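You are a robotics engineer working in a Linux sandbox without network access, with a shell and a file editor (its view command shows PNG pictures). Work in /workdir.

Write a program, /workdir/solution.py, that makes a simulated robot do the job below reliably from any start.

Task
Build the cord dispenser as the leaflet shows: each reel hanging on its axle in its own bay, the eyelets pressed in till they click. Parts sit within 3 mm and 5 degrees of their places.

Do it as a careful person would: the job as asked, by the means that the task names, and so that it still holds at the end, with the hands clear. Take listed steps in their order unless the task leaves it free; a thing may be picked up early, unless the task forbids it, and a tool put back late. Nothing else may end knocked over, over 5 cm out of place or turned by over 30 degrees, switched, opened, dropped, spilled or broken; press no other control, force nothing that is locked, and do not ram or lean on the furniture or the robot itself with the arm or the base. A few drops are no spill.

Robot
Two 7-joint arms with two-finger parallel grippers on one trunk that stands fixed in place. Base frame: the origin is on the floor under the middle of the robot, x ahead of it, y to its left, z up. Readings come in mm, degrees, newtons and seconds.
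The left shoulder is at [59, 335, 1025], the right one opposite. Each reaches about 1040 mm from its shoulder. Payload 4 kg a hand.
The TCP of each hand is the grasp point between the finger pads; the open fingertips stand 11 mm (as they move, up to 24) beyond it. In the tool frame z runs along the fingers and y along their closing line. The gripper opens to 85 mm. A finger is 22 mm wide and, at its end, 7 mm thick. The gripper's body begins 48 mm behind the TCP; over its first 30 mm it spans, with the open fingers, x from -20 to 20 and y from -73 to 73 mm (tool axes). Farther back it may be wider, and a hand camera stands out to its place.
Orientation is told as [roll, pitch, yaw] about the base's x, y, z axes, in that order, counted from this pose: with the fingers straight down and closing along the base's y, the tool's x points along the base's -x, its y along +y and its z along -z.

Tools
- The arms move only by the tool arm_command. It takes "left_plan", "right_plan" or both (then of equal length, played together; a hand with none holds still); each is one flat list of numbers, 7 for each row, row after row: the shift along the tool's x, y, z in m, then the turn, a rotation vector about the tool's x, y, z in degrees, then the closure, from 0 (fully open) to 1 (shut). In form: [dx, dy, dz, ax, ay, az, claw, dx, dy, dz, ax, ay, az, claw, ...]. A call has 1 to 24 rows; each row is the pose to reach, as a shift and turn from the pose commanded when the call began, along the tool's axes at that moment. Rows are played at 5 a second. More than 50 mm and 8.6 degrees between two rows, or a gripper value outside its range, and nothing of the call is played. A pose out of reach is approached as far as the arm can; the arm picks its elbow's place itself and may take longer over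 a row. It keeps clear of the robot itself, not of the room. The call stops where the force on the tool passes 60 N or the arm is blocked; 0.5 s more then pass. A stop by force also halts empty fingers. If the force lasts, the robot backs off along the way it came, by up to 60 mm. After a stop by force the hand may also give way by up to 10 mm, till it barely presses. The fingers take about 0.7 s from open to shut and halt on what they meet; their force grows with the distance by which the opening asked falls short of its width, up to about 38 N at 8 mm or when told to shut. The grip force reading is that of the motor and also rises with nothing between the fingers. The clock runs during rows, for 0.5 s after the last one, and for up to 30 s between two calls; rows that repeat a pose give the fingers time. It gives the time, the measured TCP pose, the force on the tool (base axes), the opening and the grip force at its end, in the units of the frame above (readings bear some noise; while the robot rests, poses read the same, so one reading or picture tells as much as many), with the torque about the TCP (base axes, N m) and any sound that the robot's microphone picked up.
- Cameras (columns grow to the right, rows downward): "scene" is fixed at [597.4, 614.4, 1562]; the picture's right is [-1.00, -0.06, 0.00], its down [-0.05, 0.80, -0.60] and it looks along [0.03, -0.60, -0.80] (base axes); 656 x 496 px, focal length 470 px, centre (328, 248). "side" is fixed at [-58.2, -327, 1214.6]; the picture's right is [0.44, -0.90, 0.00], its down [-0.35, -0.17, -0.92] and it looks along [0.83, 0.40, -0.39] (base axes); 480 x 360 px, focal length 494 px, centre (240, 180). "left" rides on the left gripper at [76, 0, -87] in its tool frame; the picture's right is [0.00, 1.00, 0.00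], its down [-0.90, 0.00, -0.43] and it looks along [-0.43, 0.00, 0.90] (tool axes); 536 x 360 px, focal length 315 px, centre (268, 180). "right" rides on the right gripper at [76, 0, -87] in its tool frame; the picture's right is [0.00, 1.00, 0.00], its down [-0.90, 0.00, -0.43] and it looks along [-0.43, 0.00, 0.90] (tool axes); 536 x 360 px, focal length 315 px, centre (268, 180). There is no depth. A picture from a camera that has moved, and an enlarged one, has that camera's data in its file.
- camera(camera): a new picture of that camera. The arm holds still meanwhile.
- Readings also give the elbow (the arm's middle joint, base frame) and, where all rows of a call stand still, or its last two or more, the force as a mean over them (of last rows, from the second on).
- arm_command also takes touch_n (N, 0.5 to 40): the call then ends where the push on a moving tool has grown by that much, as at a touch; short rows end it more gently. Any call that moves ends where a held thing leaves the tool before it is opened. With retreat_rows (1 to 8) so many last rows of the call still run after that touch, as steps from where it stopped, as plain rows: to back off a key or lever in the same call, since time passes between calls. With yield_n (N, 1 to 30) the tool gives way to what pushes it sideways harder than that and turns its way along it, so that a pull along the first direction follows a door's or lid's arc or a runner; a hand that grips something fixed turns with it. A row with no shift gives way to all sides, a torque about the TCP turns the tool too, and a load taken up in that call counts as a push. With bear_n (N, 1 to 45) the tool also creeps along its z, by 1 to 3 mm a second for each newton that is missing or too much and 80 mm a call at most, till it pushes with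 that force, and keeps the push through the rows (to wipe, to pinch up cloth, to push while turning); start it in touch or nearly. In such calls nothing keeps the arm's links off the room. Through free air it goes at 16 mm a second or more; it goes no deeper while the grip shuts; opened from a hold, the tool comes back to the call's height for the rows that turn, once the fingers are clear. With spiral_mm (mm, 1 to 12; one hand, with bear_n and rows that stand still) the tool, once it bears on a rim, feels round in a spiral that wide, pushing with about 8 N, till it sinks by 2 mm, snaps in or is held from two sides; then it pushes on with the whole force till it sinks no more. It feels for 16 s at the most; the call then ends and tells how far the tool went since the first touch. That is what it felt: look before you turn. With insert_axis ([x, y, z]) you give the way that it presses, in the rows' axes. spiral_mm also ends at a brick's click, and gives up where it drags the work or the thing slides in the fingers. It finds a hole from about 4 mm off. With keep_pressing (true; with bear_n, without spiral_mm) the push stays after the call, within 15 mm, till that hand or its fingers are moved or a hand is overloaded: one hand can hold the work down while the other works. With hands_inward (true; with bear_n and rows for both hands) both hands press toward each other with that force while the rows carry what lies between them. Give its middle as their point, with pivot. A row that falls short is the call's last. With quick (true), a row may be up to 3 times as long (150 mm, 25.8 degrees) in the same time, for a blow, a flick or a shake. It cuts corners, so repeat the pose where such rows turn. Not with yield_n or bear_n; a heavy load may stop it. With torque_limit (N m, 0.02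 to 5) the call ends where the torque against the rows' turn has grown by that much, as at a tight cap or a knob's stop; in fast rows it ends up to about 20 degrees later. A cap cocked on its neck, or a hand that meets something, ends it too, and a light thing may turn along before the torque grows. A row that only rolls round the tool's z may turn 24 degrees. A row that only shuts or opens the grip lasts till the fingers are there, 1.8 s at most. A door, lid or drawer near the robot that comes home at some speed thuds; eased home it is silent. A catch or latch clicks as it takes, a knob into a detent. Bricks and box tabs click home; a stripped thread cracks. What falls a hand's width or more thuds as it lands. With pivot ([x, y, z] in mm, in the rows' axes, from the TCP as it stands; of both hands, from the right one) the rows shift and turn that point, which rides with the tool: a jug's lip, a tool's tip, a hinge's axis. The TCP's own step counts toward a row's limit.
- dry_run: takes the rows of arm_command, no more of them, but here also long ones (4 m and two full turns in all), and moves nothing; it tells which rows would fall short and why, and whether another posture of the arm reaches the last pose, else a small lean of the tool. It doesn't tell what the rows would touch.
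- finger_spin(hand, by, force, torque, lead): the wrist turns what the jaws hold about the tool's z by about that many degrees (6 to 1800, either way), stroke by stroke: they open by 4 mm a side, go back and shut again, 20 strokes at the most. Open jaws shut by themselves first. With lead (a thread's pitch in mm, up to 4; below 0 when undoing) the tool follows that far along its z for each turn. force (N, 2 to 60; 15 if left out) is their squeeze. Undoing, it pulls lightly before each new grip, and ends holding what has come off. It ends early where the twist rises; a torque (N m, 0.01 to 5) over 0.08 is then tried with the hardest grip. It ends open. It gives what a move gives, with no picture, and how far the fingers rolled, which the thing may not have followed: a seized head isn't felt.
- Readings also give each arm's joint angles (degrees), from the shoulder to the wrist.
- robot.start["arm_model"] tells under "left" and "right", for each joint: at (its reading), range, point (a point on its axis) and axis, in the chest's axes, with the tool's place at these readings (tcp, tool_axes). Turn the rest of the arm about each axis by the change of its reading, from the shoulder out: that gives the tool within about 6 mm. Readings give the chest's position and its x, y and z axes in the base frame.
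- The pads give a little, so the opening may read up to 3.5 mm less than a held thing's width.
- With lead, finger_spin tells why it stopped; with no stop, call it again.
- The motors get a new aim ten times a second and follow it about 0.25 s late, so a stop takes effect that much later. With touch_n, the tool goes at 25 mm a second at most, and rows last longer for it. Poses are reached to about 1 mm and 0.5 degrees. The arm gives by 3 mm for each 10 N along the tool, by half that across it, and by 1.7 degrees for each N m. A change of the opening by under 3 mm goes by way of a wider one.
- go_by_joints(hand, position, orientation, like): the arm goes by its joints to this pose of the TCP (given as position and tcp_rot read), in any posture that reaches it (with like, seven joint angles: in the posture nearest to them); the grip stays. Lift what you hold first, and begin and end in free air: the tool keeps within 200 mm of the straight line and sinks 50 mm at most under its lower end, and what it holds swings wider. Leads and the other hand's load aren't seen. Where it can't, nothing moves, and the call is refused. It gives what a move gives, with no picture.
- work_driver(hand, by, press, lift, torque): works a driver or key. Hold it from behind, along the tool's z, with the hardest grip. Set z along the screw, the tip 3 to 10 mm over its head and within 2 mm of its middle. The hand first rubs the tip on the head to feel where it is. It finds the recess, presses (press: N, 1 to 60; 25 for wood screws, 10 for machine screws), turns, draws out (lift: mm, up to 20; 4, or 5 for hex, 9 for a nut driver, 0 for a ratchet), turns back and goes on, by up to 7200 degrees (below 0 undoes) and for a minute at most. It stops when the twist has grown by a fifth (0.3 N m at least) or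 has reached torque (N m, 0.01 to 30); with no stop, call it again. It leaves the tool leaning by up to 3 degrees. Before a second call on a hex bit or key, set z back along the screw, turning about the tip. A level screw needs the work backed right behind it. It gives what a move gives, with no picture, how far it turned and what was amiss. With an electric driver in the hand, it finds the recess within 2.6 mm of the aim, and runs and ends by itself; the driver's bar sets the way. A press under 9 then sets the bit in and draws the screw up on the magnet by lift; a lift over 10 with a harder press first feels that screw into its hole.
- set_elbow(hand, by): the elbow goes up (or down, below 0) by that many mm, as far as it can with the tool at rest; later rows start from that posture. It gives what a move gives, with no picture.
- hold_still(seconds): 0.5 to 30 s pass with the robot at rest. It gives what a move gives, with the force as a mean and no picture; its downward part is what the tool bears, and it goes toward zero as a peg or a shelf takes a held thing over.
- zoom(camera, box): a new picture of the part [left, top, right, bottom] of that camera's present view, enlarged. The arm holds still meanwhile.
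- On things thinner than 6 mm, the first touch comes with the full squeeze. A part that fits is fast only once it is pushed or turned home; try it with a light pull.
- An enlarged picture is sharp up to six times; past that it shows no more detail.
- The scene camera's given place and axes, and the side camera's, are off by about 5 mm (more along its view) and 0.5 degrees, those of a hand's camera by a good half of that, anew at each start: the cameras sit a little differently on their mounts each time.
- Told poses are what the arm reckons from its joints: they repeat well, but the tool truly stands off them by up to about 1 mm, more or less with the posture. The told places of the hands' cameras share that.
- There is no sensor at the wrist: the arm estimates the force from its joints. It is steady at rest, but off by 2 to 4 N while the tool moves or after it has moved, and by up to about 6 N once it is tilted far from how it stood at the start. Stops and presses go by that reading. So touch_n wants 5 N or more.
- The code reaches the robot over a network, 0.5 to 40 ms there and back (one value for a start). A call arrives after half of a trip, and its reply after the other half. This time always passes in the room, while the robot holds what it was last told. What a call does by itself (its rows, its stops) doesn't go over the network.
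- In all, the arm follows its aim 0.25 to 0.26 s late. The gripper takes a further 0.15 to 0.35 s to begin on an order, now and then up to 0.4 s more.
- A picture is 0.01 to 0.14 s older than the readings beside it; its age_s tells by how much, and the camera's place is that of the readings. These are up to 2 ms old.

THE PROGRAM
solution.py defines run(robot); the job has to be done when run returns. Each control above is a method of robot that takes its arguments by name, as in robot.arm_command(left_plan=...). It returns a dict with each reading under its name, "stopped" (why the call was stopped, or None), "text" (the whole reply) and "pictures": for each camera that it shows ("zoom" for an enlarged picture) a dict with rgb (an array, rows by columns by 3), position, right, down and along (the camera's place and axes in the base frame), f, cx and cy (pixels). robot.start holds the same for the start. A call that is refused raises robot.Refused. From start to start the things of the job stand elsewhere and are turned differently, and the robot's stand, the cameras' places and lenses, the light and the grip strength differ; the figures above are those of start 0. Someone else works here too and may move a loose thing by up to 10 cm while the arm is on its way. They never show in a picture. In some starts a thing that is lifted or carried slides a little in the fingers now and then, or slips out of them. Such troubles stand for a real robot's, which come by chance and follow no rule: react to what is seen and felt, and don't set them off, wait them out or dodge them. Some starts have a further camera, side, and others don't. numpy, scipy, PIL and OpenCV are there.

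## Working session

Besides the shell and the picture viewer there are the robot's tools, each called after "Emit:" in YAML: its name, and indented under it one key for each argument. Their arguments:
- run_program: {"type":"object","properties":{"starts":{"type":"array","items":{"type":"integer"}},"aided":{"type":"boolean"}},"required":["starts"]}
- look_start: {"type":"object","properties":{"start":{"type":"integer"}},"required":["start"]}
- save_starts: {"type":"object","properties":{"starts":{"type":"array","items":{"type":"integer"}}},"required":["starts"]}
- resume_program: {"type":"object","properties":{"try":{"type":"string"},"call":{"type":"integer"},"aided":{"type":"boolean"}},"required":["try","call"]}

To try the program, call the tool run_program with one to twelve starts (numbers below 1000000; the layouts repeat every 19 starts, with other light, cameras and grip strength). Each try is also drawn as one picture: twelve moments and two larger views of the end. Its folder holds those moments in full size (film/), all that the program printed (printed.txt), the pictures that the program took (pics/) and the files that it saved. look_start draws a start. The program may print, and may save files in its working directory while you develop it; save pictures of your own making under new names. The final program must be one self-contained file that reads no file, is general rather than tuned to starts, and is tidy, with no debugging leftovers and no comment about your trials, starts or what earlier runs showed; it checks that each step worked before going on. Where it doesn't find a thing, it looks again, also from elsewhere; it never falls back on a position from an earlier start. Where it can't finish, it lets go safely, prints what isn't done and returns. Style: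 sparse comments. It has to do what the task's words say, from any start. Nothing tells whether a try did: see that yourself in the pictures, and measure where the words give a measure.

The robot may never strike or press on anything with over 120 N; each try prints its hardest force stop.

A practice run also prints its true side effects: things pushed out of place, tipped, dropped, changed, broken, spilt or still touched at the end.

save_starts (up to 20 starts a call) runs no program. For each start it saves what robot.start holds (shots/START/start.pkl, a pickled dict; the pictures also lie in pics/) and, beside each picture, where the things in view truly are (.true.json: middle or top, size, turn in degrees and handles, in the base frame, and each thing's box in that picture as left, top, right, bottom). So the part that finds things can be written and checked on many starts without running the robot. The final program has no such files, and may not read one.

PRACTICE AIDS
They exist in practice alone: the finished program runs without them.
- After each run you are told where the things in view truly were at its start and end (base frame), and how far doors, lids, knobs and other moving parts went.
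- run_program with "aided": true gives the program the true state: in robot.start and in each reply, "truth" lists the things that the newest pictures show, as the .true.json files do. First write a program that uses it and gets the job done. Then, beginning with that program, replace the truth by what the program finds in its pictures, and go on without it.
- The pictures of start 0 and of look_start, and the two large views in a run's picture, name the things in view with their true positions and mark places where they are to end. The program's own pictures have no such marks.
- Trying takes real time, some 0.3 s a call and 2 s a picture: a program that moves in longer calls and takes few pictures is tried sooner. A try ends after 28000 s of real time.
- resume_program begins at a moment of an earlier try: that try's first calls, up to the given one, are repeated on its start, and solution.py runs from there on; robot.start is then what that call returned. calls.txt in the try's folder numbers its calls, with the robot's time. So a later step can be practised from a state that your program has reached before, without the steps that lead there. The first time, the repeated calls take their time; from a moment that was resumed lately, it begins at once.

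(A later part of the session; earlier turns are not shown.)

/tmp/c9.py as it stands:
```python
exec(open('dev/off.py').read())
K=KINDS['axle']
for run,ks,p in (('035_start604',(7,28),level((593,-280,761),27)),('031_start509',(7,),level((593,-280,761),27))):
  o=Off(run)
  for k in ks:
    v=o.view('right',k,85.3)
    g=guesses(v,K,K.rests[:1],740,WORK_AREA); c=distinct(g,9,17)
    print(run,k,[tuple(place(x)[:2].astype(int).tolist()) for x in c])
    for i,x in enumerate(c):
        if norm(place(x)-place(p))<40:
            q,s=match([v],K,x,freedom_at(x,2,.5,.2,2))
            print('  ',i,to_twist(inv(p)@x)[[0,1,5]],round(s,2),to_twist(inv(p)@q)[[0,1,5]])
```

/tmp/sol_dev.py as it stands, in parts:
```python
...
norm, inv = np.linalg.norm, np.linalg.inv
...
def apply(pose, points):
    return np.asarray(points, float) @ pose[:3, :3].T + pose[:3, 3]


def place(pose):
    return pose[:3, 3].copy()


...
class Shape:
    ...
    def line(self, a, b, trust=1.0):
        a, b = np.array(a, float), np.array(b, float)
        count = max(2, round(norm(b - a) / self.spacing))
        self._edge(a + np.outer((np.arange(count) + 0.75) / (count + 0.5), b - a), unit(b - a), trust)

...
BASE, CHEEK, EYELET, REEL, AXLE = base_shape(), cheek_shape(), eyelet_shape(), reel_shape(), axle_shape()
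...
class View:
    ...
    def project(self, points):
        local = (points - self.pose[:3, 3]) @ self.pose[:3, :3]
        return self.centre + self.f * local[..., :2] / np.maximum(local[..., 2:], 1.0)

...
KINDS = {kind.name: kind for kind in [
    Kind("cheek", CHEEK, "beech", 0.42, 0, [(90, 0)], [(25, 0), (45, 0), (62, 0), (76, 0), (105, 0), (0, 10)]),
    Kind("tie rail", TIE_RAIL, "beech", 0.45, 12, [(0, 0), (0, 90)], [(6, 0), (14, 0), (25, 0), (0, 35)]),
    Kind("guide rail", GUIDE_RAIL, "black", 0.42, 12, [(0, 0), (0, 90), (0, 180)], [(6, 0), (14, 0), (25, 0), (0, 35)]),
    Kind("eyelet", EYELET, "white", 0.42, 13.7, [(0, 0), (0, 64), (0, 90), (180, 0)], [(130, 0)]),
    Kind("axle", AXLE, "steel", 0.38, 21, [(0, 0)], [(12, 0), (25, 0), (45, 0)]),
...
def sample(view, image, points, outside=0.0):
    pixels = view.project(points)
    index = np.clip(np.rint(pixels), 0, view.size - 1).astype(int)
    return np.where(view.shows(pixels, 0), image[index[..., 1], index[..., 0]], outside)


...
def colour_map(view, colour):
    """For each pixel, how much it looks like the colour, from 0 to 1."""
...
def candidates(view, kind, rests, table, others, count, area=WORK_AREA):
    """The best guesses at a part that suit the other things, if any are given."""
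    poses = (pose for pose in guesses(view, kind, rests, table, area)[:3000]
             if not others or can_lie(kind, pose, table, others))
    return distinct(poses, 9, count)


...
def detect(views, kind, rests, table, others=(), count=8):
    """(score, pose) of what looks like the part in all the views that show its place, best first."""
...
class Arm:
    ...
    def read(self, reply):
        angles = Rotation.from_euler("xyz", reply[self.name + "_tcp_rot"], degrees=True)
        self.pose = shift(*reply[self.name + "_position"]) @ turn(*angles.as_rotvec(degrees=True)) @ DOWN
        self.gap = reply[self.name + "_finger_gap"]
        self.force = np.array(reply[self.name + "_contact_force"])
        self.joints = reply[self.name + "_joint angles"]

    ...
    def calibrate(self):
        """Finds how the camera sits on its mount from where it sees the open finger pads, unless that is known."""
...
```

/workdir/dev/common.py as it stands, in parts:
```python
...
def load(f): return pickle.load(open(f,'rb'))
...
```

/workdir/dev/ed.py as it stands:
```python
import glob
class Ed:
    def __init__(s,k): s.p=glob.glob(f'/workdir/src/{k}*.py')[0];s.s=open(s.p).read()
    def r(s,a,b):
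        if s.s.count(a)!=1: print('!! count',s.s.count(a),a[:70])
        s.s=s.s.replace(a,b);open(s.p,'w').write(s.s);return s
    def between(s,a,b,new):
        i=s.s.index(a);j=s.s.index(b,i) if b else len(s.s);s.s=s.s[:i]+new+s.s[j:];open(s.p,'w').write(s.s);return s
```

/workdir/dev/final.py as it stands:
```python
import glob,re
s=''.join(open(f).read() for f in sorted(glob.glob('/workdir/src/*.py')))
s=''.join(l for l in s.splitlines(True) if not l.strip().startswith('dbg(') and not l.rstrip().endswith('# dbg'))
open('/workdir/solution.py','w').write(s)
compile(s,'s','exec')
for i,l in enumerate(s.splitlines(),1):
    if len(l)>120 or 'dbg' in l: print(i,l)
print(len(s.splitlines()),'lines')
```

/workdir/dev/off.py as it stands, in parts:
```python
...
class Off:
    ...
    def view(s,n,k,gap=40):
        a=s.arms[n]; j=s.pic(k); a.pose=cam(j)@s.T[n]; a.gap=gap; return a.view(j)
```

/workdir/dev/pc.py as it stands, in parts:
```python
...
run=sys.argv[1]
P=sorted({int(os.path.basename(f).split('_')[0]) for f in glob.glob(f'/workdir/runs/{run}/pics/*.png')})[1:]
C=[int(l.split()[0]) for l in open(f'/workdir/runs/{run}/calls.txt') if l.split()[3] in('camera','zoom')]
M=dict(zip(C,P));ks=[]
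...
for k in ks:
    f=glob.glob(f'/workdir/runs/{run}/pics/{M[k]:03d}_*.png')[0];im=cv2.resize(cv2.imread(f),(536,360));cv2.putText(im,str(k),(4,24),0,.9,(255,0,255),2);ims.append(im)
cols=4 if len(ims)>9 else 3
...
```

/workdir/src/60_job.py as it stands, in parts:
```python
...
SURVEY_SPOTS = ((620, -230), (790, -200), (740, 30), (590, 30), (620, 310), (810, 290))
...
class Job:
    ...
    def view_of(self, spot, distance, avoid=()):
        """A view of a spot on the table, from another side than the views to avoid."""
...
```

```bash
cd /workdir; python3 - <<'E'
exec(open('dev/ed.py').read())
Ed(40).r('''            likely = np.flatnonzero(share > 0.5)
''','''            if kind.shape is AXLE:
                past_ends = apply(pose, np.outer((-50, -42, 42, 50), Y))
                share *= 1 - 0.7 * sample(view, colours, past_ends + spots[:, None]).mean(1)
            likely = np.flatnonzero(share > 0.5)
''')
E
cat > /tmp/c10.py <<'E'
exec(open('dev/off.py').read())
K=KINDS['axle']
class Done(Exception): pass
class Rep:
    Refused=KeyError
    def __init__(s,f):
        s.log=pickle.load(open(f,'rb'))[:30]; s.i=0; s.start=s.get()
    def get(s):
        o=s.log[s.i][2]; s.i+=1
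        for p in o['pictures'].values(): p['rgb']=cv2.imdecode(p['rgb'],1)
        return o
    def __getattr__(s,n): return lambda **k: s.get()
for f in sorted(glob.glob('runs/035_*/log.pkl'))[int(sys.argv[1])::2]:
    j=Job(Rep(f))
    for a in j.arms: a.calibrate()
    vs=[j.view_of(s,340) for s in SURVEY_SPOTS]
    got=[]
    for s,p in detect(vs,K,K.rests[:1],740,(),17):
        if all(norm(place(p)-q[1])>25 for q in got): got.append((s,place(p)))
    print(f[9:17],*[f'{s:.2f} {p[:2].round()}' for s,p in got[:4]],[tuple(place(x)[:2].astype(int).tolist()) for x in candidates(vs[0],K,K.rests,740,(),6)])
E
(timeout 400 python3 /tmp/c10.py 0 2>&1 | tail -6) & (timeout 400 python3 /tmp/c10.py 1 2>&1 | tail -6); wait;  timeout 100 python3 /tmp/c9.py 2>&1 | grep -v start
```

```text
start600 0.66 [ 636. -288.] 0.52 [ 686. -263.] 0.51 [ 734. -237.] 0.27 [ 736. -164.] [(735, -166), (743, -164), (731, -237), (741, -237), (637, -287), (689, -263)]
start602 0.64 [ 765. -313.] 0.57 [ 653. -303.] 0.55 [ 708. -308.] 0.21 [ 914. -109.] [(659, -306), (654, -301), (707, -308), (717, -310), (763, -310), (773, -316)]
start604 0.78 [ 642. -255.] 0.69 [ 691. -230.] 0.28 [ 707. -163.] 0.26 [ 715. -137.] [(861, -149), (645, -257), (861, -208), (697, -231), (861, -224), (861, -160)]
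start606 0.71 [ 576. -315.] 0.70 [ 626. -291.] 0.65 [ 674. -265.] 0.16 [ 665. -235.] [(627, -293), (663, -200), (657, -200), (677, -265), (577, -313), (581, -321)]
start608 0.69 [ 735. -265.] 0.52 [ 677. -270.] 0.52 [ 624. -274.] 0.32 [ 680. -241.] [(743, -268), (622, -273), (627, -274), (745, -190), (731, -192), (685, -272)]
start610 0.69 [ 609. -302.] 0.55 [ 716. -276.] 0.53 [ 662. -288.] 0.30 [ 808. -139.] [(725, -275), (715, -273), (667, -289), (613, -301), (661, -287), (607, -299)]
start601 0.56 [ 777. -287.] 0.54 [ 671. -319.] 0.47 [ 724. -303.] 0.32 [ 694. -158.] [(733, -303), (721, -299), (787, -285), (775, -283), (677, -321), (669, -317)]
start603 0.74 [ 650. -309.] 0.70 [ 598. -293.] 0.55 [ 545. -277.] 0.33 [ 636. -148.] [(599, -292), (647, -306), (659, -304), (543, -276), (593, -292), (545, -274)]
start605 0.62 [ 683. -300.] 0.62 [ 739. -309.] 0.52 [ 629. -292.] 0.27 [ 847. -134.] [(633, -294), (627, -290), (681, -300), (689, -302), (747, -310), (735, -308)]
start607 0.67 [ 577. -302.] 0.60 [ 686. -292.] 0.52 [ 632. -297.] 0.16 [ 785. -164.] [(693, -294), (686, -291), (636, -299), (630, -297), (579, -303), (575, -300)]
start609 0.59 [ 733. -285.] 0.56 [ 677. -274.] 0.53 [ 787. -296.] 0.24 [ 690. -201.] [(697, -198), (691, -200), (731, -284), (677, -274), (685, -274), (741, -286)]
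start611 0.73 [ 631. -305.] 0.65 [ 685. -294.] 0.64 [ 742. -283.] 0.18 [ 897. -116.] [(635, -307), (749, -285), (693, -295), (629, -303), (683, -293), (739, -283)]
   5 [-3.58  0.26  1.39] 0.42 [-0.48  0.07  2.23]
   12 [ 0.86 -4.25  1.39] 0.8 [-1.29 -0.55 -0.14]
```

```bash
cd /workdir; cat > /tmp/c11.py <<'E'
exec(open('dev/off.py').read())
K=KINDS['axle'];ims=[]
for run in ('035_start604','031_start509'):
    o=Off(run); v=o.view('right',7,85.3)
    im=np.dstack([(colour_map(v,'steel')*255).astype(np.uint8)]*3)
    for x in candidates(v,K,K.rests[:1],740,(),17):
        a,b=v.project(apply(x,[(0,-32,0),(0,32,0)])).round().astype(int); cv2.line(im,tuple(a.tolist()),tuple(b.tolist()),(0,0,255))
    ims.append(np.vstack([v.rgb[...,::-1],im]))
cv2.imwrite('pics/a.png',np.hstack(ims))
E
timeout 200 python3 /tmp/c11.py 2>&1 | tail -12
```

```text
(no output)
```

View /workdir/pics/a.png

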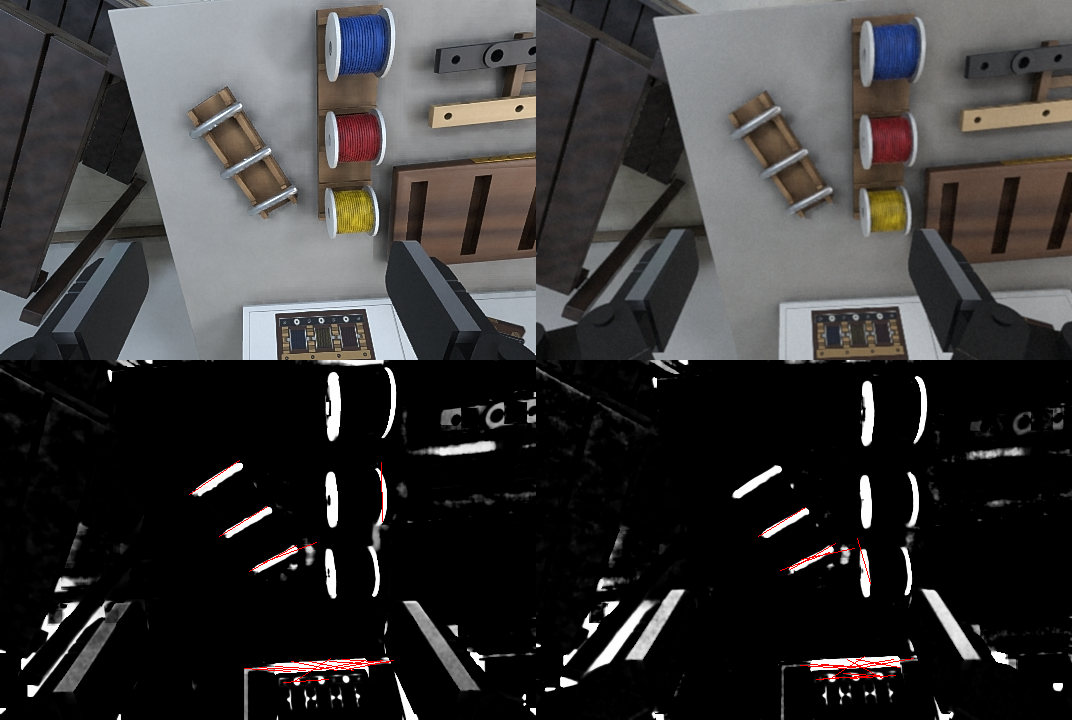

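```bash
cd /workdir; cp /tmp/src_bak11/40_search.py src/; python3 - <<'E'
exec(open('dev/ed.py').read())
Ed(40).r('''        for guess in candidates(view, kind, rests, table, others, count):
''','''        for guess in candidates(view, kind, rests, table, others, count * (4 if kind.shape is AXLE else 1)):
''')
E
sed -i 's/,\[tuple(place(x).*$/)/' /tmp/c10.py; time ((timeout 400 python3 /tmp/c10.py 0 2>&1 | tail -6) & (timeout 400 python3 /tmp/c10.py 1 2>&1 | tail -6); wait)
```

```text
start600 0.66 [ 636. -288.] 0.52 [ 686. -263.] 0.51 [ 734. -237.] 0.27 [ 736. -164.]
start602 0.64 [ 765. -313.] 0.57 [ 653. -303.] 0.54 [ 707. -308.] 0.22 [ 762. -344.]
start604 0.78 [ 642. -255.] 0.69 [ 691. -230.] 0.59 [ 592. -280.] 0.28 [ 707. -163.]
start606 0.71 [ 576. -315.] 0.70 [ 626. -291.] 0.65 [ 674. -265.] 0.16 [ 684. -203.]
start608 0.69 [ 735. -265.] 0.52 [ 677. -270.] 0.52 [ 624. -274.] 0.32 [ 680. -241.]
start610 0.69 [ 609. -302.] 0.55 [ 716. -276.] 0.53 [ 662. -288.] 0.30 [ 808. -139.]
start601 0.56 [ 777. -287.] 0.54 [ 671. -319.] 0.47 [ 724. -303.] 0.32 [ 694. -158.]
start603 0.74 [ 650. -309.] 0.70 [ 598. -293.] 0.55 [ 545. -277.] 0.33 [ 636. -148.]
start605 0.62 [ 683. -300.] 0.62 [ 739. -309.] 0.52 [ 629. -292.] 0.34 [582. 324.]
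start607 0.67 [ 577. -302.] 0.60 [ 686. -292.] 0.52 [ 632. -297.] 0.16 [ 785. -164.]
start609 0.59 [ 733. -285.] 0.56 [ 677. -274.] 0.53 [ 787. -296.] 0.33 [ 675. -202.]
start611 0.73 [ 631. -305.] 0.65 [ 685. -294.] 0.64 [ 742. -283.] 0.14 [958. 173.]
real	3m12.011s
user	6m18.815s
sys	0m0.549s
```

```bash
cd /workdir; python3 dev/final.py; python3 dev/unused.py; cp solution.py /tmp/solution_v36.py; rm -rf /tmp/src_bak12; cp -r src /tmp/src_bak12; grep -c dbg solution.py; awk 'length>120' solution.py | wc -l
```

```text
1840 lines
unused ['run']
undefined set()
0
0
```

Emit:
run_program:
  starts: [612,613,614,615,616,617,618,623,7310,52871,318406,777215]

```text
start 612: the program ran to its end; ended at 637 s after 449 calls; force stops 0; side effects: none; picture: runs/037_start612/film.png
truly, at the start (base frame, mm): dispenser base middle [732.0, 47.0, 750.0], turned -89.0 degrees; side cheek middle [577.0, 190.0, 775.0], turned -103.0 degrees; side cheek middle [583.0, 270.0, 775.0], turned -82.0 degrees; side cheek middle [732.0, 229.0, 775.0], turned -96.0 degrees; side cheek middle [741.0, 278.0, 775.0], turned -94.0 degrees; steel axle middle [585.0, -255.0, 761.0], turned 178.0 degrees; red reel middle [701.0, -169.0, 776.0], turned 177.0 degrees; steel axle middle [640.0, -257.0, 761.0], turned 178.0 degrees; yellow reel middle [786.0, -173.0, 776.0], turned 177.0 degrees; steel axle middle [695.0, -259.0, 761.0], turned 178.0 degrees; blue reel middle [616.0, -165.0, 776.0], turned 177.0 degrees; guide rail middle [558.0, 24.0, 759.0], turned -100.0 degrees; tie rail middle [611.0, 15.0, 757.0], turned -100.0 degrees; cord eyelet middle [586.0, 358.0, 755.0], turned -73.0 degrees; cord eyelet middle [633.0, 372.0, 755.0], turned -73.0 degrees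; cord eyelet middle [681.0, 387.0, 755.0], turned -73.0 degrees
truly, at the end (base frame, mm): dispenser base middle [732.0, 48.0, 750.0], turned -89.0 degrees; side cheek middle [733.0, -57.0, 783.0], turned -89.0 degrees; side cheek middle [732.0, 13.0, 783.0], turned -89.0 degrees; side cheek middle [732.0, 83.0, 783.0], turned -89.0 degrees; side cheek middle [731.0, 153.0, 783.0], turned -89.0 degrees; steel axle middle [733.0, -21.0, 804.0], turned -179.0 degrees; red reel middle [732.0, 117.0, 803.0], turned -179.0 degrees; steel axle middle [733.0, 47.0, 804.0], turned -180.0 degrees; yellow reel middle [733.0, 48.0, 803.0], turned -180.0 degrees; steel axle middle [732.0, 117.0, 804.0], turned -179.0 degrees; blue reel middle [733.0, -22.0, 803.0], turned -179.0 degrees; guide rail middle [687.0, 47.0, 785.0], turned -89.0 degrees; tie rail middle [777.0, 49.0, 783.0], turned -90.0 degrees; cord eyelet middle [687.0, 117.0, 793.0], turned -81.0 degrees; cord eyelet middle [688.0, -23.0, 793.0], turned -92.0 degrees; cord eyelet middle [687.0, 47.0, 793.0], turned -89.0 degrees

start 613: the program ran to its end; ended at 628 s after 446 calls; force stops 0; side effects: none; picture: runs/037_start613/film.png
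truly, at the start (base frame, mm): dispenser base middle [741.0, 30.0, 750.0], turned -104.0 degrees; side cheek middle [618.0, 218.0, 775.0], turned -76.0 degrees; side cheek middle [576.0, 277.0, 775.0], turned -88.0 degrees; side cheek middle [748.0, 208.0, 775.0], turned -82.0 degrees; side cheek middle [718.0, 281.0, 775.0], turned -79.0 degrees; steel axle middle [560.0, -288.0, 761.0], turned 177.0 degrees; red reel middle [669.0, -178.0, 776.0], turned 173.0 degrees; steel axle middle [615.0, -291.0, 761.0], turned 177.0 degrees; yellow reel middle [753.0, -189.0, 776.0], turned 173.0 degrees; steel axle middle [669.0, -294.0, 761.0], turned 177.0 degrees; blue reel middle [584.0, -167.0, 776.0], turned 173.0 degrees; guide rail middle [557.0, 51.0, 759.0], turned -90.0 degrees; tie rail middle [611.0, 51.0, 757.0], turned -90.0 degrees; cord eyelet middle [582.0, 381.0, 755.0], turned -98.0 degrees; cord eyelet middle [632.0, 374.0, 755.0], turned -98.0 degrees; cord eyelet middle [681.0, 367.0, 755.0], turned -98.0 degrees
truly, at the end (base frame, mm): dispenser base middle [742.0, 29.0, 750.0], turned -104.0 degrees; side cheek middle [751.0, 63.0, 783.0], turned -104.0 degrees; side cheek middle [734.0, -5.0, 783.0], turned -104.0 degrees; side cheek middle [717.0, -72.0, 783.0], turned -104.0 degrees; side cheek middle [768.0, 132.0, 783.0], turned -104.0 degrees; steel axle middle [726.0, -39.0, 804.0], turned 166.0 degrees; red reel middle [759.0, 97.0, 803.0], turned 166.0 degrees; steel axle middle [742.0, 28.0, 804.0], turned -13.0 degrees; yellow reel middle [742.0, 29.0, 803.0], turned -13.0 degrees; steel axle middle [759.0, 97.0, 804.0], turned -14.0 degrees; blue reel middle [726.0, -38.0, 803.0], turned 166.0 degrees; guide rail middle [698.0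, 40.0, 785.0], turned -104.0 degrees; tie rail middle [786.0, 19.0, 783.0], turned -104.0 degrees; cord eyelet middle [681.0, -28.0, 793.0], turned -111.0 degrees; cord eyelet middle [715.0, 108.0, 793.0], turned -102.0 degrees; cord eyelet middle [698.0, 40.0, 793.0], turned -110.0 degrees

start 614: the program ran to its end; ended at 685 s after 491 calls; force stops 0; side effects: none; picture: runs/037_start614/film.png
truly, at the start (base frame, mm): dispenser base middle [730.0, 27.0, 750.0], turned -92.0 degrees; side cheek middle [576.0, 170.0, 775.0], turned -102.0 degrees; side cheek middle [608.0, 268.0, 775.0], turned -100.0 degrees; side cheek middle [744.0, 202.0, 775.0], turned -81.0 degrees; side cheek middle [800.0, 264.0, 775.0], turned -71.0 degrees; steel axle middle [592.0, -265.0, 761.0], turned 153.0 degrees; red reel middle [721.0, -180.0, 776.0], turned 177.0 degrees; steel axle middle [641.0, -290.0, 761.0], turned 153.0 degrees; yellow reel middle [806.0, -185.0, 776.0], turned 177.0 degrees; steel axle middle [690.0, -315.0, 761.0], turned 153.0 degrees; blue reel middle [636.0, -175.0, 776.0], turned 177.0 degrees; guide rail middle [526.0, -6.0, 759.0], turned -91.0 degrees; tie rail middle [580.0, -7.0, 757.0], turned -91.0 degrees; cord eyelet middle [636.0, 354.0, 755.0], turned -60.0 degrees; cord eyelet middle [679.0, 379.0, 755.0], turned -60.0 degrees; cord eyelet middle [722.0, 404.0, 755.0], turned -60.0 degrees
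truly, at the end (base frame, mm): dispenser base middle [730.0, 27.0, 750.0], turned -92.0 degrees; side cheek middle [732.0, 61.0, 783.0], turned -92.0 degrees; side cheek middle [734.0, 131.0, 783.0], turned -92.0 degrees; side cheek middle [729.0, -9.0, 783.0], turned -92.0 degrees; side cheek middle [727.0, -78.0, 783.0], turned -92.0 degrees; steel axle middle [728.0, -44.0, 804.0], turned 178.0 degrees; red reel middle [732.0, 97.0, 803.0], turned 178.0 degrees; yellow reel middle [730.0, 27.0, 803.0], turned 178.0 degrees; blue reel middle [728.0, -44.0, 803.0], turned 180.0 degrees; guide rail middle [685.0, 28.0, 785.0], turned -92.0 degrees; tie rail middle [776.0, 25.0, 783.0], turned -92.0 degrees; cord eyelet middle [683.0, -42.0, 793.0], turned -75.0 degrees; cord eyelet middle [685.0, 28.0, 793.0], turned -74.0 degrees; cord eyelet middle [687.0, 98.0, 793.0], turned -89.0 degrees; eyelet block middle [679.0, 379.0, 747.0], turned -60.0 degrees; axle rest middle [641.0, -290.0, 750.0], turned -117.0 degrees

start 615: the program ran to its end; ended at 637 s after 460 calls; force stops 0; side effects: none; picture: runs/037_start615/film.png
truly, at the start (base frame, mm): dispenser base middle [723.0, 44.0, 750.0], turned -94.0 degrees; side cheek middle [564.0, 200.0, 775.0], turned -100.0 degrees; side cheek middle [623.0, 266.0, 775.0], turned -93.0 degrees; side cheek middle [838.0, 209.0, 775.0], turned -89.0 degrees; side cheek middle [793.0, 272.0, 775.0], turned -84.0 degrees; steel axle middle [642.0, -284.0, 761.0], turned 168.0 degrees; red reel middle [670.0, -171.0, 776.0], turned 179.0 degrees; steel axle middle [696.0, -295.0, 761.0], turned 168.0 degrees; yellow reel middle [755.0, -172.0, 776.0], turned 179.0 degrees; steel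 axle middle [749.0, -307.0, 761.0], turned 168.0 degrees; blue reel middle [585.0, -169.0, 776.0], turned 179.0 degrees; guide rail middle [556.0, 14.0, 759.0], turned -88.0 degrees; tie rail middle [610.0, 15.0, 757.0], turned -88.0 degrees; cord eyelet middle [618.0, 326.0, 755.0], turned -81.0 degrees; cord eyelet middle [667.0, 334.0, 755.0], turned -81.0 degrees; cord eyelet middle [717.0, 342.0, 755.0], turned -81.0 degrees
truly, at the end (base frame, mm): dispenser base middle [723.0, 44.0, 750.0], turned -94.0 degrees; side cheek middle [721.0, 10.0, 783.0], turned -94.0 degrees; side cheek middle [716.0, -60.0, 783.0], turned -94.0 degrees; side cheek middle [725.0, 80.0, 783.0], turned -94.0 degrees; side cheek middle [730.0, 149.0, 783.0], turned -94.0 degrees; steel axle middle [717.0, -24.0, 804.0], turned -4.0 degrees; red reel middle [728.0, 115.0, 803.0], turned 176.0 degrees; steel axle middle [722.0, 46.0, 804.0], turned -4.0 degrees; yellow reel middle [722.0, 45.0, 803.0], turned 176.0 degrees; steel axle middle [728.0, 116.0, 804.0], turned 176.0 degrees; blue reel middle [717.0, -24.0, 803.0], turned 176.0 degrees; guide rail middle [677.0, 48.0, 785.0], turned -94.0 degrees; tie rail middle [768.0, 42.0, 783.0], turned -94.0 degrees; cord eyelet middle [673.0, -22.0, 793.0], turned -100.0 degrees; cord eyelet middle [682.0, 118.0, 793.0], turned -92.0 degrees; cord eyelet middle [677.0, 48.0, 793.0], turned -106.0 degrees

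start 616: the program ran to its end; ended at 704 s after 477 calls; force stops 0; side effects: none; picture: runs/037_start616/film.png
truly, at the start (base frame, mm): dispenser base middle [767.0, 32.0, 750.0], turned -65.0 degrees; side cheek middle [611.0, 225.0, 775.0], turned -94.0 degrees; side cheek middle [598.0, 294.0, 775.0], turned -92.0 degrees; side cheek middle [770.0, 221.0, 775.0], turned -92.0 degrees; side cheek middle [743.0, 291.0, 775.0], turned -91.0 degrees; steel axle middle [614.0, -268.0, 761.0], turned -177.0 degrees; red reel middle [718.0, -181.0, 776.0], turned 179.0 degrees; steel axle middle [669.0, -265.0, 761.0], turned -177.0 degrees; yellow reel middle [803.0, -182.0, 776.0], turned 179.0 degrees; steel axle middle [724.0, -262.0, 761.0], turned -177.0 degrees; blue reel middle [633.0, -179.0, 776.0], turned 179.0 degrees; guide rail middle [522.0, 58.0, 759.0], turned -89.0 degrees; tie rail middle [576.0, 59.0, 757.0], turned -89.0 degrees; cord eyelet middle [627.0, 344.0, 755.0], turned -64.0 degrees; cord eyelet middle [672.0, 365.0, 755.0], turned -64.0 degrees; cord eyelet middle [717.0, 387.0, 755.0], turned -64.0 degrees
truly, at the end (base frame, mm): dispenser base middle [767.0, 32.0, 750.0], turned -65.0 degrees; side cheek middle [812.0, -63.0, 783.0], turned -65.0 degrees; side cheek middle [752.0, 64.0, 783.0], turned -65.0 degrees; side cheek middle [782.0, 1.0, 783.0], turned -65.0 degrees; side cheek middle [722.0, 127.0, 783.0], turned -65.0 degrees; steel axle middle [798.0, -30.0, 804.0], turned -154.0 degrees; red reel middle [737.0, 96.0, 803.0], turned -154.0 degrees; yellow reel middle [767.0, 32.0, 803.0], turned -154.0 degrees; blue reel middle [798.0, -31.0, 803.0], turned -154.0 degrees; guide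 rail middle [726.0, 13.0, 785.0], turned -64.0 degrees; tie rail middle [808.0, 52.0, 783.0], turned -65.0 degrees; cord eyelet middle [696.0, 76.0, 793.0], turned -74.0 degrees; cord eyelet middle [726.0, 13.0, 793.0], turned -83.0 degrees; cord eyelet middle [756.0, -50.0, 793.0], turned -99.0 degrees; eyelet block middle [672.0, 365.0, 747.0], turned -64.0 degrees; axle rest middle [669.0, -265.0, 750.0], turned -87.0 degrees

start 617: the program ran to its end; ended at 594 s after 423 calls; force stops 0; side effects: none; picture: runs/037_start617/film.png
truly, at the start (base frame, mm): dispenser base middle [764.0, 49.0, 750.0], turned -86.0 degrees; side cheek middle [586.0, 200.0, 775.0], turned -101.0 degrees; side cheek middle [609.0, 271.0, 775.0], turned -101.0 degrees; side cheek middle [783.0, 225.0, 775.0], turned -85.0 degrees; side cheek middle [782.0, 290.0, 775.0], turned -91.0 degrees; steel axle middle [604.0, -270.0, 761.0], turned 180.0 degrees; red reel middle [625.0, -159.0, 776.0], turned 171.0 degrees; steel axle middle [659.0, -270.0, 761.0], turned 180.0 degrees; yellow reel middle [709.0, -171.0, 776.0], turned 171.0 degrees; steel axle middle [714.0, -270.0, 761.0], turned 180.0 degrees; blue reel middle [541.0, -146.0, 776.0], turned 171.0 degrees; guide rail middle [560.0, 36.0, 759.0], turned -88.0 degrees; tie rail middle [614.0, 39.0, 757.0], turned -88.0 degrees; cord eyelet middle [665.0, 336.0, 755.0], turned -81.0 degrees; cord eyelet middle [714.0, 344.0, 755.0], turned -81.0 degrees; cord eyelet middle [764.0, 351.0, 755.0], turned -81.0 degrees
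truly, at the end (base frame, mm): dispenser base middle [764.0, 49.0, 750.0], turned -86.0 degrees; side cheek middle [767.0, 13.0, 783.0], turned -86.0 degrees; side cheek middle [762.0, 83.0, 783.0], turned -86.0 degrees; side cheek middle [771.0, -56.0, 783.0], turned -86.0 degrees; side cheek middle [758.0, 153.0, 783.0], turned -86.0 degrees; steel axle middle [769.0, -21.0, 804.0], turned -176.0 degrees; red reel middle [759.0, 118.0, 803.0], turned -176.0 degrees; yellow reel middle [764.0, 49.0, 803.0], turned -177.0 degrees; steel axle middle [760.0, 117.0, 804.0], turned -176.0 degrees; blue reel middle [769.0, -21.0, 803.0], turned -176.0 degrees; guide rail middle [719.0, 44.0, 785.0], turned -86.0 degrees; tie rail middle [809.0, 52.0, 783.0], turned -86.0 degrees; cord eyelet middle [719.0, 44.0, 793.0], turned -98.0 degrees; cord eyelet middle [715.0, 114.0, 793.0], turned -104.0 degrees; cord eyelet middle [724.0, -25.0, 793.0], turned -124.0 degrees; eyelet block middle [714.0, 344.0, 747.0], turned -81.0 degrees

start 618: the program ran to its end; ended at 641 s after 449 calls; force stops 0; side effects: none; picture: runs/037_start618/film.png
truly, at the start (base frame, mm): dispenser base middle [761.0, 32.0, 750.0], turned -107.0 degrees; side cheek middle [569.0, 164.0, 775.0], turned -85.0 degrees; side cheek middle [622.0, 215.0, 775.0], turned -84.0 degrees; side cheek middle [764.0, 232.0, 775.0], turned -89.0 degrees; side cheek middle [753.0, 286.0, 775.0], turned -83.0 degrees; steel axle middle [658.0, -305.0, 761.0], turned -172.0 degrees; red reel middle [690.0, -171.0, 776.0], turned 175.0 degrees; steel axle middle [713.0, -297.0, 761.0], turned -172.0 degrees; yellow reel middle [775.0, -178.0, 776.0], turned 175.0 degrees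; steel axle middle [767.0, -289.0, 761.0], turned -172.0 degrees; blue reel middle [605.0, -164.0, 776.0], turned 175.0 degrees; guide rail middle [558.0, 13.0, 759.0], turned -91.0 degrees; tie rail middle [612.0, 12.0, 757.0], turned -91.0 degrees; cord eyelet middle [583.0, 375.0, 755.0], turned -96.0 degrees; cord eyelet middle [632.0, 369.0, 755.0], turned -96.0 degrees; cord eyelet middle [682.0, 364.0, 755.0], turned -96.0 degrees
truly, at the end (base frame, mm): dispenser base middle [761.0, 32.0, 750.0], turned -107.0 degrees; side cheek middle [730.0, -69.0, 783.0], turned -107.0 degrees; side cheek middle [751.0, -2.0, 783.0], turned -107.0 degrees; side cheek middle [771.0, 65.0, 783.0], turned -107.0 degrees; side cheek middle [792.0, 132.0, 783.0], turned -107.0 degrees; steel axle middle [741.0, -35.0, 804.0], turned 163.0 degrees; red reel middle [782.0, 99.0, 803.0], turned 162.0 degrees; steel axle middle [782.0, 99.0, 804.0], turned 163.0 degrees; yellow reel middle [762.0, 32.0, 803.0], turned 163.0 degrees; steel axle middle [762.0, 32.0, 804.0], turned 163.0 degrees; blue reel middle [741.0, -35.0, 803.0], turned -17.0 degrees; guide rail middle [718.0, 45.0, 785.0], turned -107.0 degrees; tie rail middle [804.0, 19.0, 783.0], turned -107.0 degrees; cord eyelet middle [718.0, 45.0, 793.0], turned -98.0 degrees; cord eyelet middle [698.0, -22.0, 793.0], turned -117.0 degrees; cord eyelet middle [739.0, 112.0, 793.0], turned -110.0 degrees

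start 623: the program ran to its end; ended at 566 s after 413 calls; force stops 0; side effects: none; picture: runs/037_start623/film.png
truly, at the start (base frame, mm): dispenser base middle [733.0, 43.0, 750.0], turned -89.0 degrees; side cheek middle [612.0, 214.0, 775.0], turned -86.0 degrees; side cheek middle [569.0, 278.0, 775.0], turned -84.0 degrees; side cheek middle [798.0, 222.0, 775.0], turned -96.0 degrees; side cheek middle [769.0, 287.0, 775.0], turned -85.0 degrees; steel axle middle [593.0, -280.0, 761.0], turned -153.0 degrees; red reel middle [618.0, -144.0, 776.0], turned 180.0 degrees; steel axle middle [642.0, -255.0, 761.0], turned -153.0 degrees; yellow reel middle [703.0, -145.0, 776.0], turned 180.0 degrees; steel axle middle [691.0, -230.0, 761.0], turned -153.0 degrees; blue reel middle [533.0, -144.0, 776.0], turned 180.0 degrees; guide rail middle [551.0, 58.0, 759.0], turned -88.0 degrees; tie rail middle [605.0, 60.0, 757.0], turned -88.0 degrees; cord eyelet middle [654.0, 354.0, 755.0], turned -87.0 degrees; cord eyelet middle [704.0, 356.0, 755.0], turned -87.0 degrees; cord eyelet middle [754.0, 358.0, 755.0], turned -87.0 degrees
truly, at the end (base frame, mm): dispenser base middle [733.0, 43.0, 750.0], turned -89.0 degrees; side cheek middle [734.0, 8.0, 783.0], turned -88.0 degrees; side cheek middle [732.0, 78.0, 783.0], turned -88.0 degrees; side cheek middle [730.0, 148.0, 783.0], turned -88.0 degrees; side cheek middle [736.0, -62.0, 783.0], turned -88.0 degrees; steel axle middle [735.0, -27.0, 804.0], turned -179.0 degrees; red reel middle [732.0, 112.0, 803.0], turned 2.0 degrees; steel axle middle [734.0, 43.0, 804.0], turned -179.0 degrees; yellow reel middle [734.0, 43.0, 803.0], turned -178.0 degrees; steel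 axle middle [732.0, 112.0, 804.0], turned -178.0 degrees; blue reel middle [735.0, -28.0, 803.0], turned -179.0 degrees; guide rail middle [688.0, 41.0, 785.0], turned -88.0 degrees; tie rail middle [779.0, 44.0, 783.0], turned -88.0 degrees; cord eyelet middle [688.0, 41.0, 793.0], turned -104.0 degrees; cord eyelet middle [690.0, -29.0, 793.0], turned -110.0 degrees; cord eyelet middle [686.0, 111.0, 793.0], turned -116.0 degrees

start 7310: the program ran to its end; ended at 697 s after 489 calls; force stops 0; side effects: none; picture: runs/037_start7310/film.png
truly, at the start (base frame, mm): dispenser base middle [748.0, 26.0, 750.0], turned -92.0 degrees; side cheek middle [579.0, 231.0, 775.0], turned -91.0 degrees; side cheek middle [580.0, 285.0, 775.0], turned -105.0 degrees; side cheek middle [762.0, 202.0, 775.0], turned -83.0 degrees; side cheek middle [719.0, 279.0, 775.0], turned -85.0 degrees; steel axle middle [544.0, -276.0, 761.0], turned 163.0 degrees; red reel middle [631.0, -155.0, 776.0], turned 178.0 degrees; steel axle middle [596.0, -292.0, 761.0], turned 163.0 degrees; yellow reel middle [716.0, -158.0, 776.0], turned 178.0 degrees; steel axle middle [649.0, -307.0, 761.0], turned 163.0 degrees; blue reel middle [546.0, -153.0, 776.0], turned 178.0 degrees; guide rail middle [553.0, 22.0, 759.0], turned -87.0 degrees; tie rail middle [607.0, 25.0, 757.0], turned -87.0 degrees; cord eyelet middle [695.0, 390.0, 755.0], turned -92.0 degrees; cord eyelet middle [745.0, 388.0, 755.0], turned -92.0 degrees; cord eyelet middle [795.0, 386.0, 755.0], turned -92.0 degrees
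truly, at the end (base frame, mm): dispenser base middle [749.0, 26.0, 750.0], turned -91.0 degrees; side cheek middle [748.0, -9.0, 783.0], turned -91.0 degrees; side cheek middle [751.0, 131.0, 783.0], turned -91.0 degrees; side cheek middle [746.0, -79.0, 783.0], turned -91.0 degrees; side cheek middle [749.0, 61.0, 783.0], turned -91.0 degrees; steel axle middle [748.0, -44.0, 804.0], turned 179.0 degrees; red reel middle [750.0, 96.0, 803.0], turned 179.0 degrees; yellow reel middle [749.0, 26.0, 803.0], turned 178.0 degrees; steel axle middle [750.0, 95.0, 804.0], turned 179.0 degrees; blue reel middle [747.0, -44.0, 803.0], turned 179.0 degrees; guide rail middle [703.0, 26.0, 785.0], turned -91.0 degrees; tie rail middle [794.0, 24.0, 783.0], turned -91.0 degrees; cord eyelet middle [702.0, -43.0, 793.0], turned -136.0 degrees; cord eyelet middle [703.0, 26.0, 793.0], turned -138.0 degrees; cord eyelet middle [704.0, 96.0, 793.0], turned -116.0 degrees; axle rest middle [596.0, -292.0, 750.0], turned -107.0 degrees

start 52871: the program ran to its end; ended at 740 s after 518 calls; force stops 0; side effects: none; picture: runs/037_start52871/film.png
truly, at the start (base frame, mm): dispenser base middle [763.0, 15.0, 750.0], turned -88.0 degrees; side cheek middle [593.0, 188.0, 775.0], turned -84.0 degrees; side cheek middle [561.0, 248.0, 775.0], turned -101.0 degrees; side cheek middle [722.0, 180.0, 775.0], turned -92.0 degrees; side cheek middle [698.0, 258.0, 775.0], turned -117.0 degrees; steel axle middle [652.0, -303.0, 761.0], turned 175.0 degrees; red reel middle [669.0, -182.0, 776.0], turned 176.0 degrees; steel axle middle [707.0, -308.0, 761.0], turned 175.0 degrees; yellow reel middle [754.0, -187.0, 776.0], turned 176.0 degrees; steel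 axle middle [762.0, -312.0, 761.0], turned 175.0 degrees; blue reel middle [584.0, -176.0, 776.0], turned 176.0 degrees; guide rail middle [533.0, 21.0, 759.0], turned -91.0 degrees; tie rail middle [587.0, 20.0, 757.0], turned -91.0 degrees; cord eyelet middle [625.0, 337.0, 755.0], turned -89.0 degrees; cord eyelet middle [675.0, 338.0, 755.0], turned -89.0 degrees; cord eyelet middle [725.0, 339.0, 755.0], turned -89.0 degrees
truly, at the end (base frame, mm): dispenser base middle [764.0, 15.0, 750.0], turned -88.0 degrees; side cheek middle [768.0, -90.0, 783.0], turned -87.0 degrees; side cheek middle [762.0, 50.0, 783.0], turned -87.0 degrees; side cheek middle [766.0, -20.0, 783.0], turned -87.0 degrees; side cheek middle [759.0, 120.0, 783.0], turned 93.0 degrees; steel axle middle [767.0, -55.0, 804.0], turned -178.0 degrees; red reel middle [760.0, 85.0, 803.0], turned -178.0 degrees; yellow reel middle [764.0, 15.0, 803.0], turned 3.0 degrees; steel axle middle [764.0, 15.0, 804.0], turned -177.0 degrees; blue reel middle [767.0, -55.0, 803.0], turned -179.0 degrees; guide rail middle [718.0, 13.0, 785.0], turned -87.0 degrees; tie rail middle [809.0, 17.0, 783.0], turned -87.0 degrees; cord eyelet middle [718.0, 13.0, 793.0], turned -100.0 degrees; cord eyelet middle [722.0, -57.0, 793.0], turned -112.0 degrees; cord eyelet middle [715.0, 83.0, 793.0], turned -102.0 degrees; eyelet block middle [675.0, 338.0, 747.0], turned -89.0 degrees

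start 318406: the program ran to its end; ended at 595 s after 430 calls; force stops 0; side effects: none; picture: runs/037_start318406/film.png
truly, at the start (base frame, mm): dispenser base middle [732.0, 47.0, 750.0], turned -89.0 degrees; side cheek middle [577.0, 190.0, 775.0], turned -103.0 degrees; side cheek middle [583.0, 270.0, 775.0], turned -82.0 degrees; side cheek middle [732.0, 229.0, 775.0], turned -96.0 degrees; side cheek middle [741.0, 278.0, 775.0], turned -94.0 degrees; steel axle middle [585.0, -255.0, 761.0], turned 178.0 degrees; red reel middle [701.0, -169.0, 776.0], turned 177.0 degrees; steel axle middle [640.0, -257.0, 761.0], turned 178.0 degrees; yellow reel middle [786.0, -173.0, 776.0], turned 177.0 degrees; steel axle middle [695.0, -259.0, 761.0], turned 178.0 degrees; blue reel middle [616.0, -165.0, 776.0], turned 177.0 degrees; guide rail middle [558.0, 24.0, 759.0], turned -100.0 degrees; tie rail middle [611.0, 15.0, 757.0], turned -100.0 degrees; cord eyelet middle [586.0, 358.0, 755.0], turned -73.0 degrees; cord eyelet middle [633.0, 372.0, 755.0], turned -73.0 degrees; cord eyelet middle [681.0, 387.0, 755.0], turned -73.0 degrees
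truly, at the end (base frame, mm): dispenser base middle [732.0, 47.0, 750.0], turned -89.0 degrees; side cheek middle [733.0, -58.0, 783.0], turned -89.0 degrees; side cheek middle [732.0, 12.0, 783.0], turned -89.0 degrees; side cheek middle [731.0, 82.0, 783.0], turned -89.0 degrees; side cheek middle [731.0, 152.0, 783.0], turned -89.0 degrees; steel axle middle [733.0, -21.0, 804.0], turned -179.0 degrees; red reel middle [731.0, 117.0, 803.0], turned -179.0 degrees; steel axle middle [732.0, 48.0, 804.0], turned -179.0 degrees; yellow reel middle [732.0, 47.0, 803.0], turned 180.0 degrees; steel axle middle [731.0, 118.0, 804.0], turned -179.0 degrees; blue reel middle [733.0, -23.0, 803.0], turned -179.0 degrees; guide rail middle [686.0, 46.0, 785.0], turned -89.0 degrees; tie rail middle [776.0, 47.0, 783.0], turned -90.0 degrees; cord eyelet middle [687.0, -24.0, 793.0], turned -83.0 degrees; cord eyelet middle [685.0, 116.0, 793.0], turned -84.0 degrees; cord eyelet middle [686.0, 46.0, 793.0], turned -89.0 degrees

start 777215: the program ran to its end; ended at 588 s after 416 calls; force stops 0; side effects: none; picture: runs/037_start777215/film.png
truly, at the start (base frame, mm): dispenser base middle [757.0, 37.0, 750.0], turned -98.0 degrees; side cheek middle [598.0, 184.0, 775.0], turned -70.0 degrees; side cheek middle [578.0, 269.0, 775.0], turned -91.0 degrees; side cheek middle [737.0, 216.0, 775.0], turned -98.0 degrees; side cheek middle [770.0, 281.0, 775.0], turned -96.0 degrees; steel axle middle [677.0, -274.0, 761.0], turned 169.0 degrees; red reel middle [680.0, -179.0, 776.0], turned -177.0 degrees; steel axle middle [731.0, -285.0, 761.0], turned 169.0 degrees; yellow reel middle [765.0, -174.0, 776.0], turned -177.0 degrees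; steel axle middle [785.0, -296.0, 761.0], turned 169.0 degrees; blue reel middle [595.0, -184.0, 776.0], turned -177.0 degrees; guide rail middle [545.0, 21.0, 759.0], turned -98.0 degrees; tie rail middle [599.0, 13.0, 757.0], turned -98.0 degrees; cord eyelet middle [665.0, 377.0, 755.0], turned -79.0 degrees; cord eyelet middle [714.0, 386.0, 755.0], turned -79.0 degrees; cord eyelet middle [764.0, 395.0, 755.0], turned -79.0 degrees
truly, at the end (base frame, mm): dispenser base middle [757.0, 37.0, 750.0], turned -98.0 degrees; side cheek middle [742.0, -68.0, 783.0], turned -98.0 degrees; side cheek middle [752.0, 2.0, 783.0], turned -98.0 degrees; side cheek middle [762.0, 71.0, 783.0], turned -98.0 degrees; side cheek middle [772.0, 140.0, 783.0], turned -98.0 degrees; steel axle middle [758.0, 38.0, 804.0], turned 172.0 degrees; red reel middle [767.0, 106.0, 803.0], turned 172.0 degrees; steel axle middle [767.0, 106.0, 804.0], turned 172.0 degrees; yellow reel middle [757.0, 37.0, 803.0], turned 172.0 degrees; steel axle middle [747.0, -33.0, 804.0], turned 172.0 degrees; blue reel middle [747.0, -33.0, 803.0], turned 172.0 degrees; guide rail middle [712.0, 43.0, 785.0], turned -98.0 degrees; tie rail middle [802.0, 31.0, 783.0], turned -98.0 degrees; cord eyelet middle [712.0, 43.0, 793.0], turned -104.0 degrees; cord eyelet middle [702.0, -27.0, 793.0], turned -115.0 degrees; cord eyelet middle [722.0, 112.0, 793.0], turned -104.0 degrees
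```

```bash
cd /workdir; for s in 612 613 614 615 616 617 618 7310 52871 318406; do echo "== $s"; awk '{c=substr($4,1,1); if(c=="a")c="."; printf "%s", c; if(NR%100==0) printf " %d\n", NR}' runs/037_start$s/calls.txt; echo; done
```

```text
== 612
zzzz..c.c.c.c..c.c..c.cz.cz.cz....z.......c.c.c......c.....z.......c.c.c.c...z.....c.c.c......c...z. 100
....c.c.c......c...z.......c.c.c......c....c.......c.c.c......c...c...c.......c.c.c......c....z..... 200
....cz.cz.cz.........z.........cz.cz.cz........z.......cz.cz.cz..........z......zc...c.c.c.c.c...... 300
z..............c.c.c....c..cz.cz...z......zc.....c.c.c.c.c......z..............c.c.c....c...z......z 400
c.....c.c.c.c.c......z................c.c.c....c.
== 613
zzzz..c.c.c.c..c.c..c.cz.cz.cz.c.cz.cz.cz....z.....c.c.c.......c....z.....c.c.c.......c....z.....c.c 100
.c.......c....z.......c.c.c......c....c.......c.c.c......c...c...c.......c.c.c......c....z.......cz. 200
cz.cz........z.......cz.cz.cz........z.......cz.cz.cz........cz.cz...z......zc.....c.c.c.c.c.......z 300
..............c.c.c....c...cz.cz...z......zc....c.c.c.c.c......z..............c.c.c....c...z......zc 400
.....c.c.c.c.c......z..............c.c.c....c.
== 614
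zzzz..c.c.c.c..c.c..c.cz.cz.cz.c.cz.cz.cz.c.cz.cz.cz.c.cz.cz.cz.cz.cz.cz....z.....c.c.c.......c....z 100
..........c.c.c......c....z.......c.c.c......c....z.......c.c.c......c....c.........c.c.c......c.... 200
c.......c.c.c......c....z.........cz.cz.cz.........z.........cz.cz.cz........z.......cz.cz.cz....... 300
.cz.cz...z......zc.....c.c.c.c.c......z..............c.c.c....c..cz.cz...z......zc.....c.c.c.c.c.... 400
..z...............c.c.c....c..cz.cz...z......zc...c.c.c.c.c......z..............c.c.c....c.
== 615
zzzz..c.c.c.c..c.c...z.....c.c.c......c....z.....c.c.c......c....z........c.c.c......c....z......... 100
c.c.c......c....c.......c.c.c......c...c...c.......c.c.c......c....z.........cz.cz.cz.........z..... 200
..cz.cz.cz........z.......cz.cz.cz.........z........c.cz.cz.cz...z......zc.....c.c.c.c.c.......z.... 300
..........c.c.c....c....z......zc...c.c.c.c.c......z..............c.c.c....c...z.z.......c.cz.cz..cz 400
...z......zc.....c.c.c.c.c......z................c.c.c....c.
== 616
zzzz..c.c.c.c..c.c..c.cz.cz.cz....z.......c.c.c.c....z.....c.c.c.......c.....z.....c.c.c......c....z 100
........c.c.c..c....z.....c.c.c......c....z.......c.c.c......c....c.........c.c.c......c...c...c.... 200
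.......c.c.c......c....z.......cz.cz.cz.........z.......cz.cz.cz.........z.......cz.cz.cz.........z. 300
.....zc....c.c.c.c.c......z..................c.c.c....c..cz.cz...z......zc.....c.c.c.c.c......z..... 400
.........c.c.c....c...z......zc...c.c.c.c.c......z................c.c.c....c.
== 617
zzzz.g.c.c.c.c..c.c..c.cz.cz.cz...z.....c.c.c......c.....z.......c.c.c......c....z.......c.c.c...... 100
c....z.......c.c.c.......c....c.......c.c.c......c....c.......c.c.c......c....z.......cz.cz.cz...... 200
...z.......cz.cz.cz........z.......cz.cz.cz.........z......zc...c.c.c.c.c.......z................c.c 300
.c....c....z......zc...c.c.c.c.c......z..............c.c.c....c...z......zc.....c.c.c.c.c......z.... 400
............c.c.c....c.
== 618
zzzz..c.c.c.c..c.c..c.cz.cz.cz.c.cz.cz.cz....z.....c.c.c......c...z.....c.c.c......c.....z.........c 100
.c.c......c.....z.......c.c.c.......c....c.........c.c.c......c...c...c.......c.c.c......c....z..... 200
..cz.cz.cz.........z.......cz.cz.cz........z.......cz.cz.cz..........z......zc.....c.c.c.c.c.......z 300
..............c.c.c....c...cz.cc...z......zc.....c.c.c.c.c......z................c.c.c....c...z..... 400
.zc.....c.c.c.c.c......z..............c.c.c....c.
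== 7310
zzzz..c.c.c.c..c.c..c.cz.cz.cz....z.......c.c.c....c......c..c.c.c......c..c....z.......c.c.c....... 100
c....z.......c.c.c.......c....z........c.c.c.c...z.......c.c.c....c........c....c.......c.c.c......c 200
...c...c.......c.c.c.c......c....z.......cz.cz.cz........z.......cz.cz.cz........z.......cz.cz.cz... 300
......z........zc....c.c.c.c.c.......z................c.c.c....c...cz.cz...z......zc.....c.c.c.c.c.. 400
....z..............c.c.c....c...z......zc.....c.c.c.c.c......z................c.c.c....c.
== 52871
zzzz..c.c.c.c..c.c..c.cz.cz.cz.c.cz.cz..cz.c.cz.cz.cz....z.....c.c.c.......c.....z.......c.c.c...... 100
.c.....z.......c.c.c.......c.....z.........c.c.c......c....c.........c.c.c..c...c......c..........c. 200
........c.c.c......c...c...c.......c.c.c......c....z.........cz.cz.cz.........z.......cz.cz.cz...... 300
...z.......cz.cz.cz.........cz.cz...z......zc.....c.c.c.c.c......z................c.c.c....c..cz.cz. 400
..z......zc....c....c.c.c.c.c......z............c.c.c....c...z......zc.....c.c.c.c.c......z......... 500
.......c.c.c....c.
== 318406
zzzz..c.c.c.c..c.c..c.cz.cz.cz....z.......c.c.c......c.....z.....c.c.c......c....z.....c.c.c......c. 100
...z.......c.c.c......c....c.......c.c.c......c....c.......c.c.c......c....z.......cz.cz.cz......... 200
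z.........cz.cz.cz........z.......cz.cz.cz..........z......zc.....c.c.c.c.c......z..............c.c. 300
c....c..cz.cz...z......zc.....c.c.c.c.c......z..............c.c.c....c...z......zc.....c.c.c.c.c.... 400
..z................c.c.c....c.
```

```bash
cd /workdir; cat > dev/pm.py <<'E'
import sys,glob,cv2,os,numpy as np
ims=[]
for spec in sys.argv[2:]:
    st,ks=spec.split(':'); run=f'{sys.argv[1]}_start{st}'
    P=sorted({int(os.path.basename(f).split('_')[0]) for f in glob.glob(f'/workdir/runs/{run}/pics/*.png')})[1:]
    C=[int(l.split()[0]) for l in open(f'/workdir/runs/{run}/calls.txt') if l.split()[3] in('camera','zoom')]
    M=dict(zip(C,P))
    for k in map(int,ks.split(',')):
        k=min(C,key=lambda c:abs(c-k))
        im=cv2.resize(cv2.imread(glob.glob(f'/workdir/runs/{run}/pics/{M[k]:03d}_*.png')[0]),(536,360));cv2.putText(im,f'{st}/{k}',(4,28),0,1,(255,0,255),2);ims.append(im)
cols=4
S=np.zeros((360*((len(ims)+cols-1)//cols),536*cols,3),np.uint8)
for k,i in enumerate(ims): S[k//cols*360:k//cols*360+360,k%cols*536:k%cols*536+536]=i
f=1340/S.shape[1]
cv2.imwrite('/workdir/pics/a.png',cv2.resize(S,None,fx=f,fy=f,interpolation=cv2.INTER_AREA))
E
python3 dev/pm.py 037 612:68 615:244,253,390 616:43,109,116 7310:52,59,73,76,140,167 52871:174,181,185,192,199,408,413
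```

```text
(no output)
```

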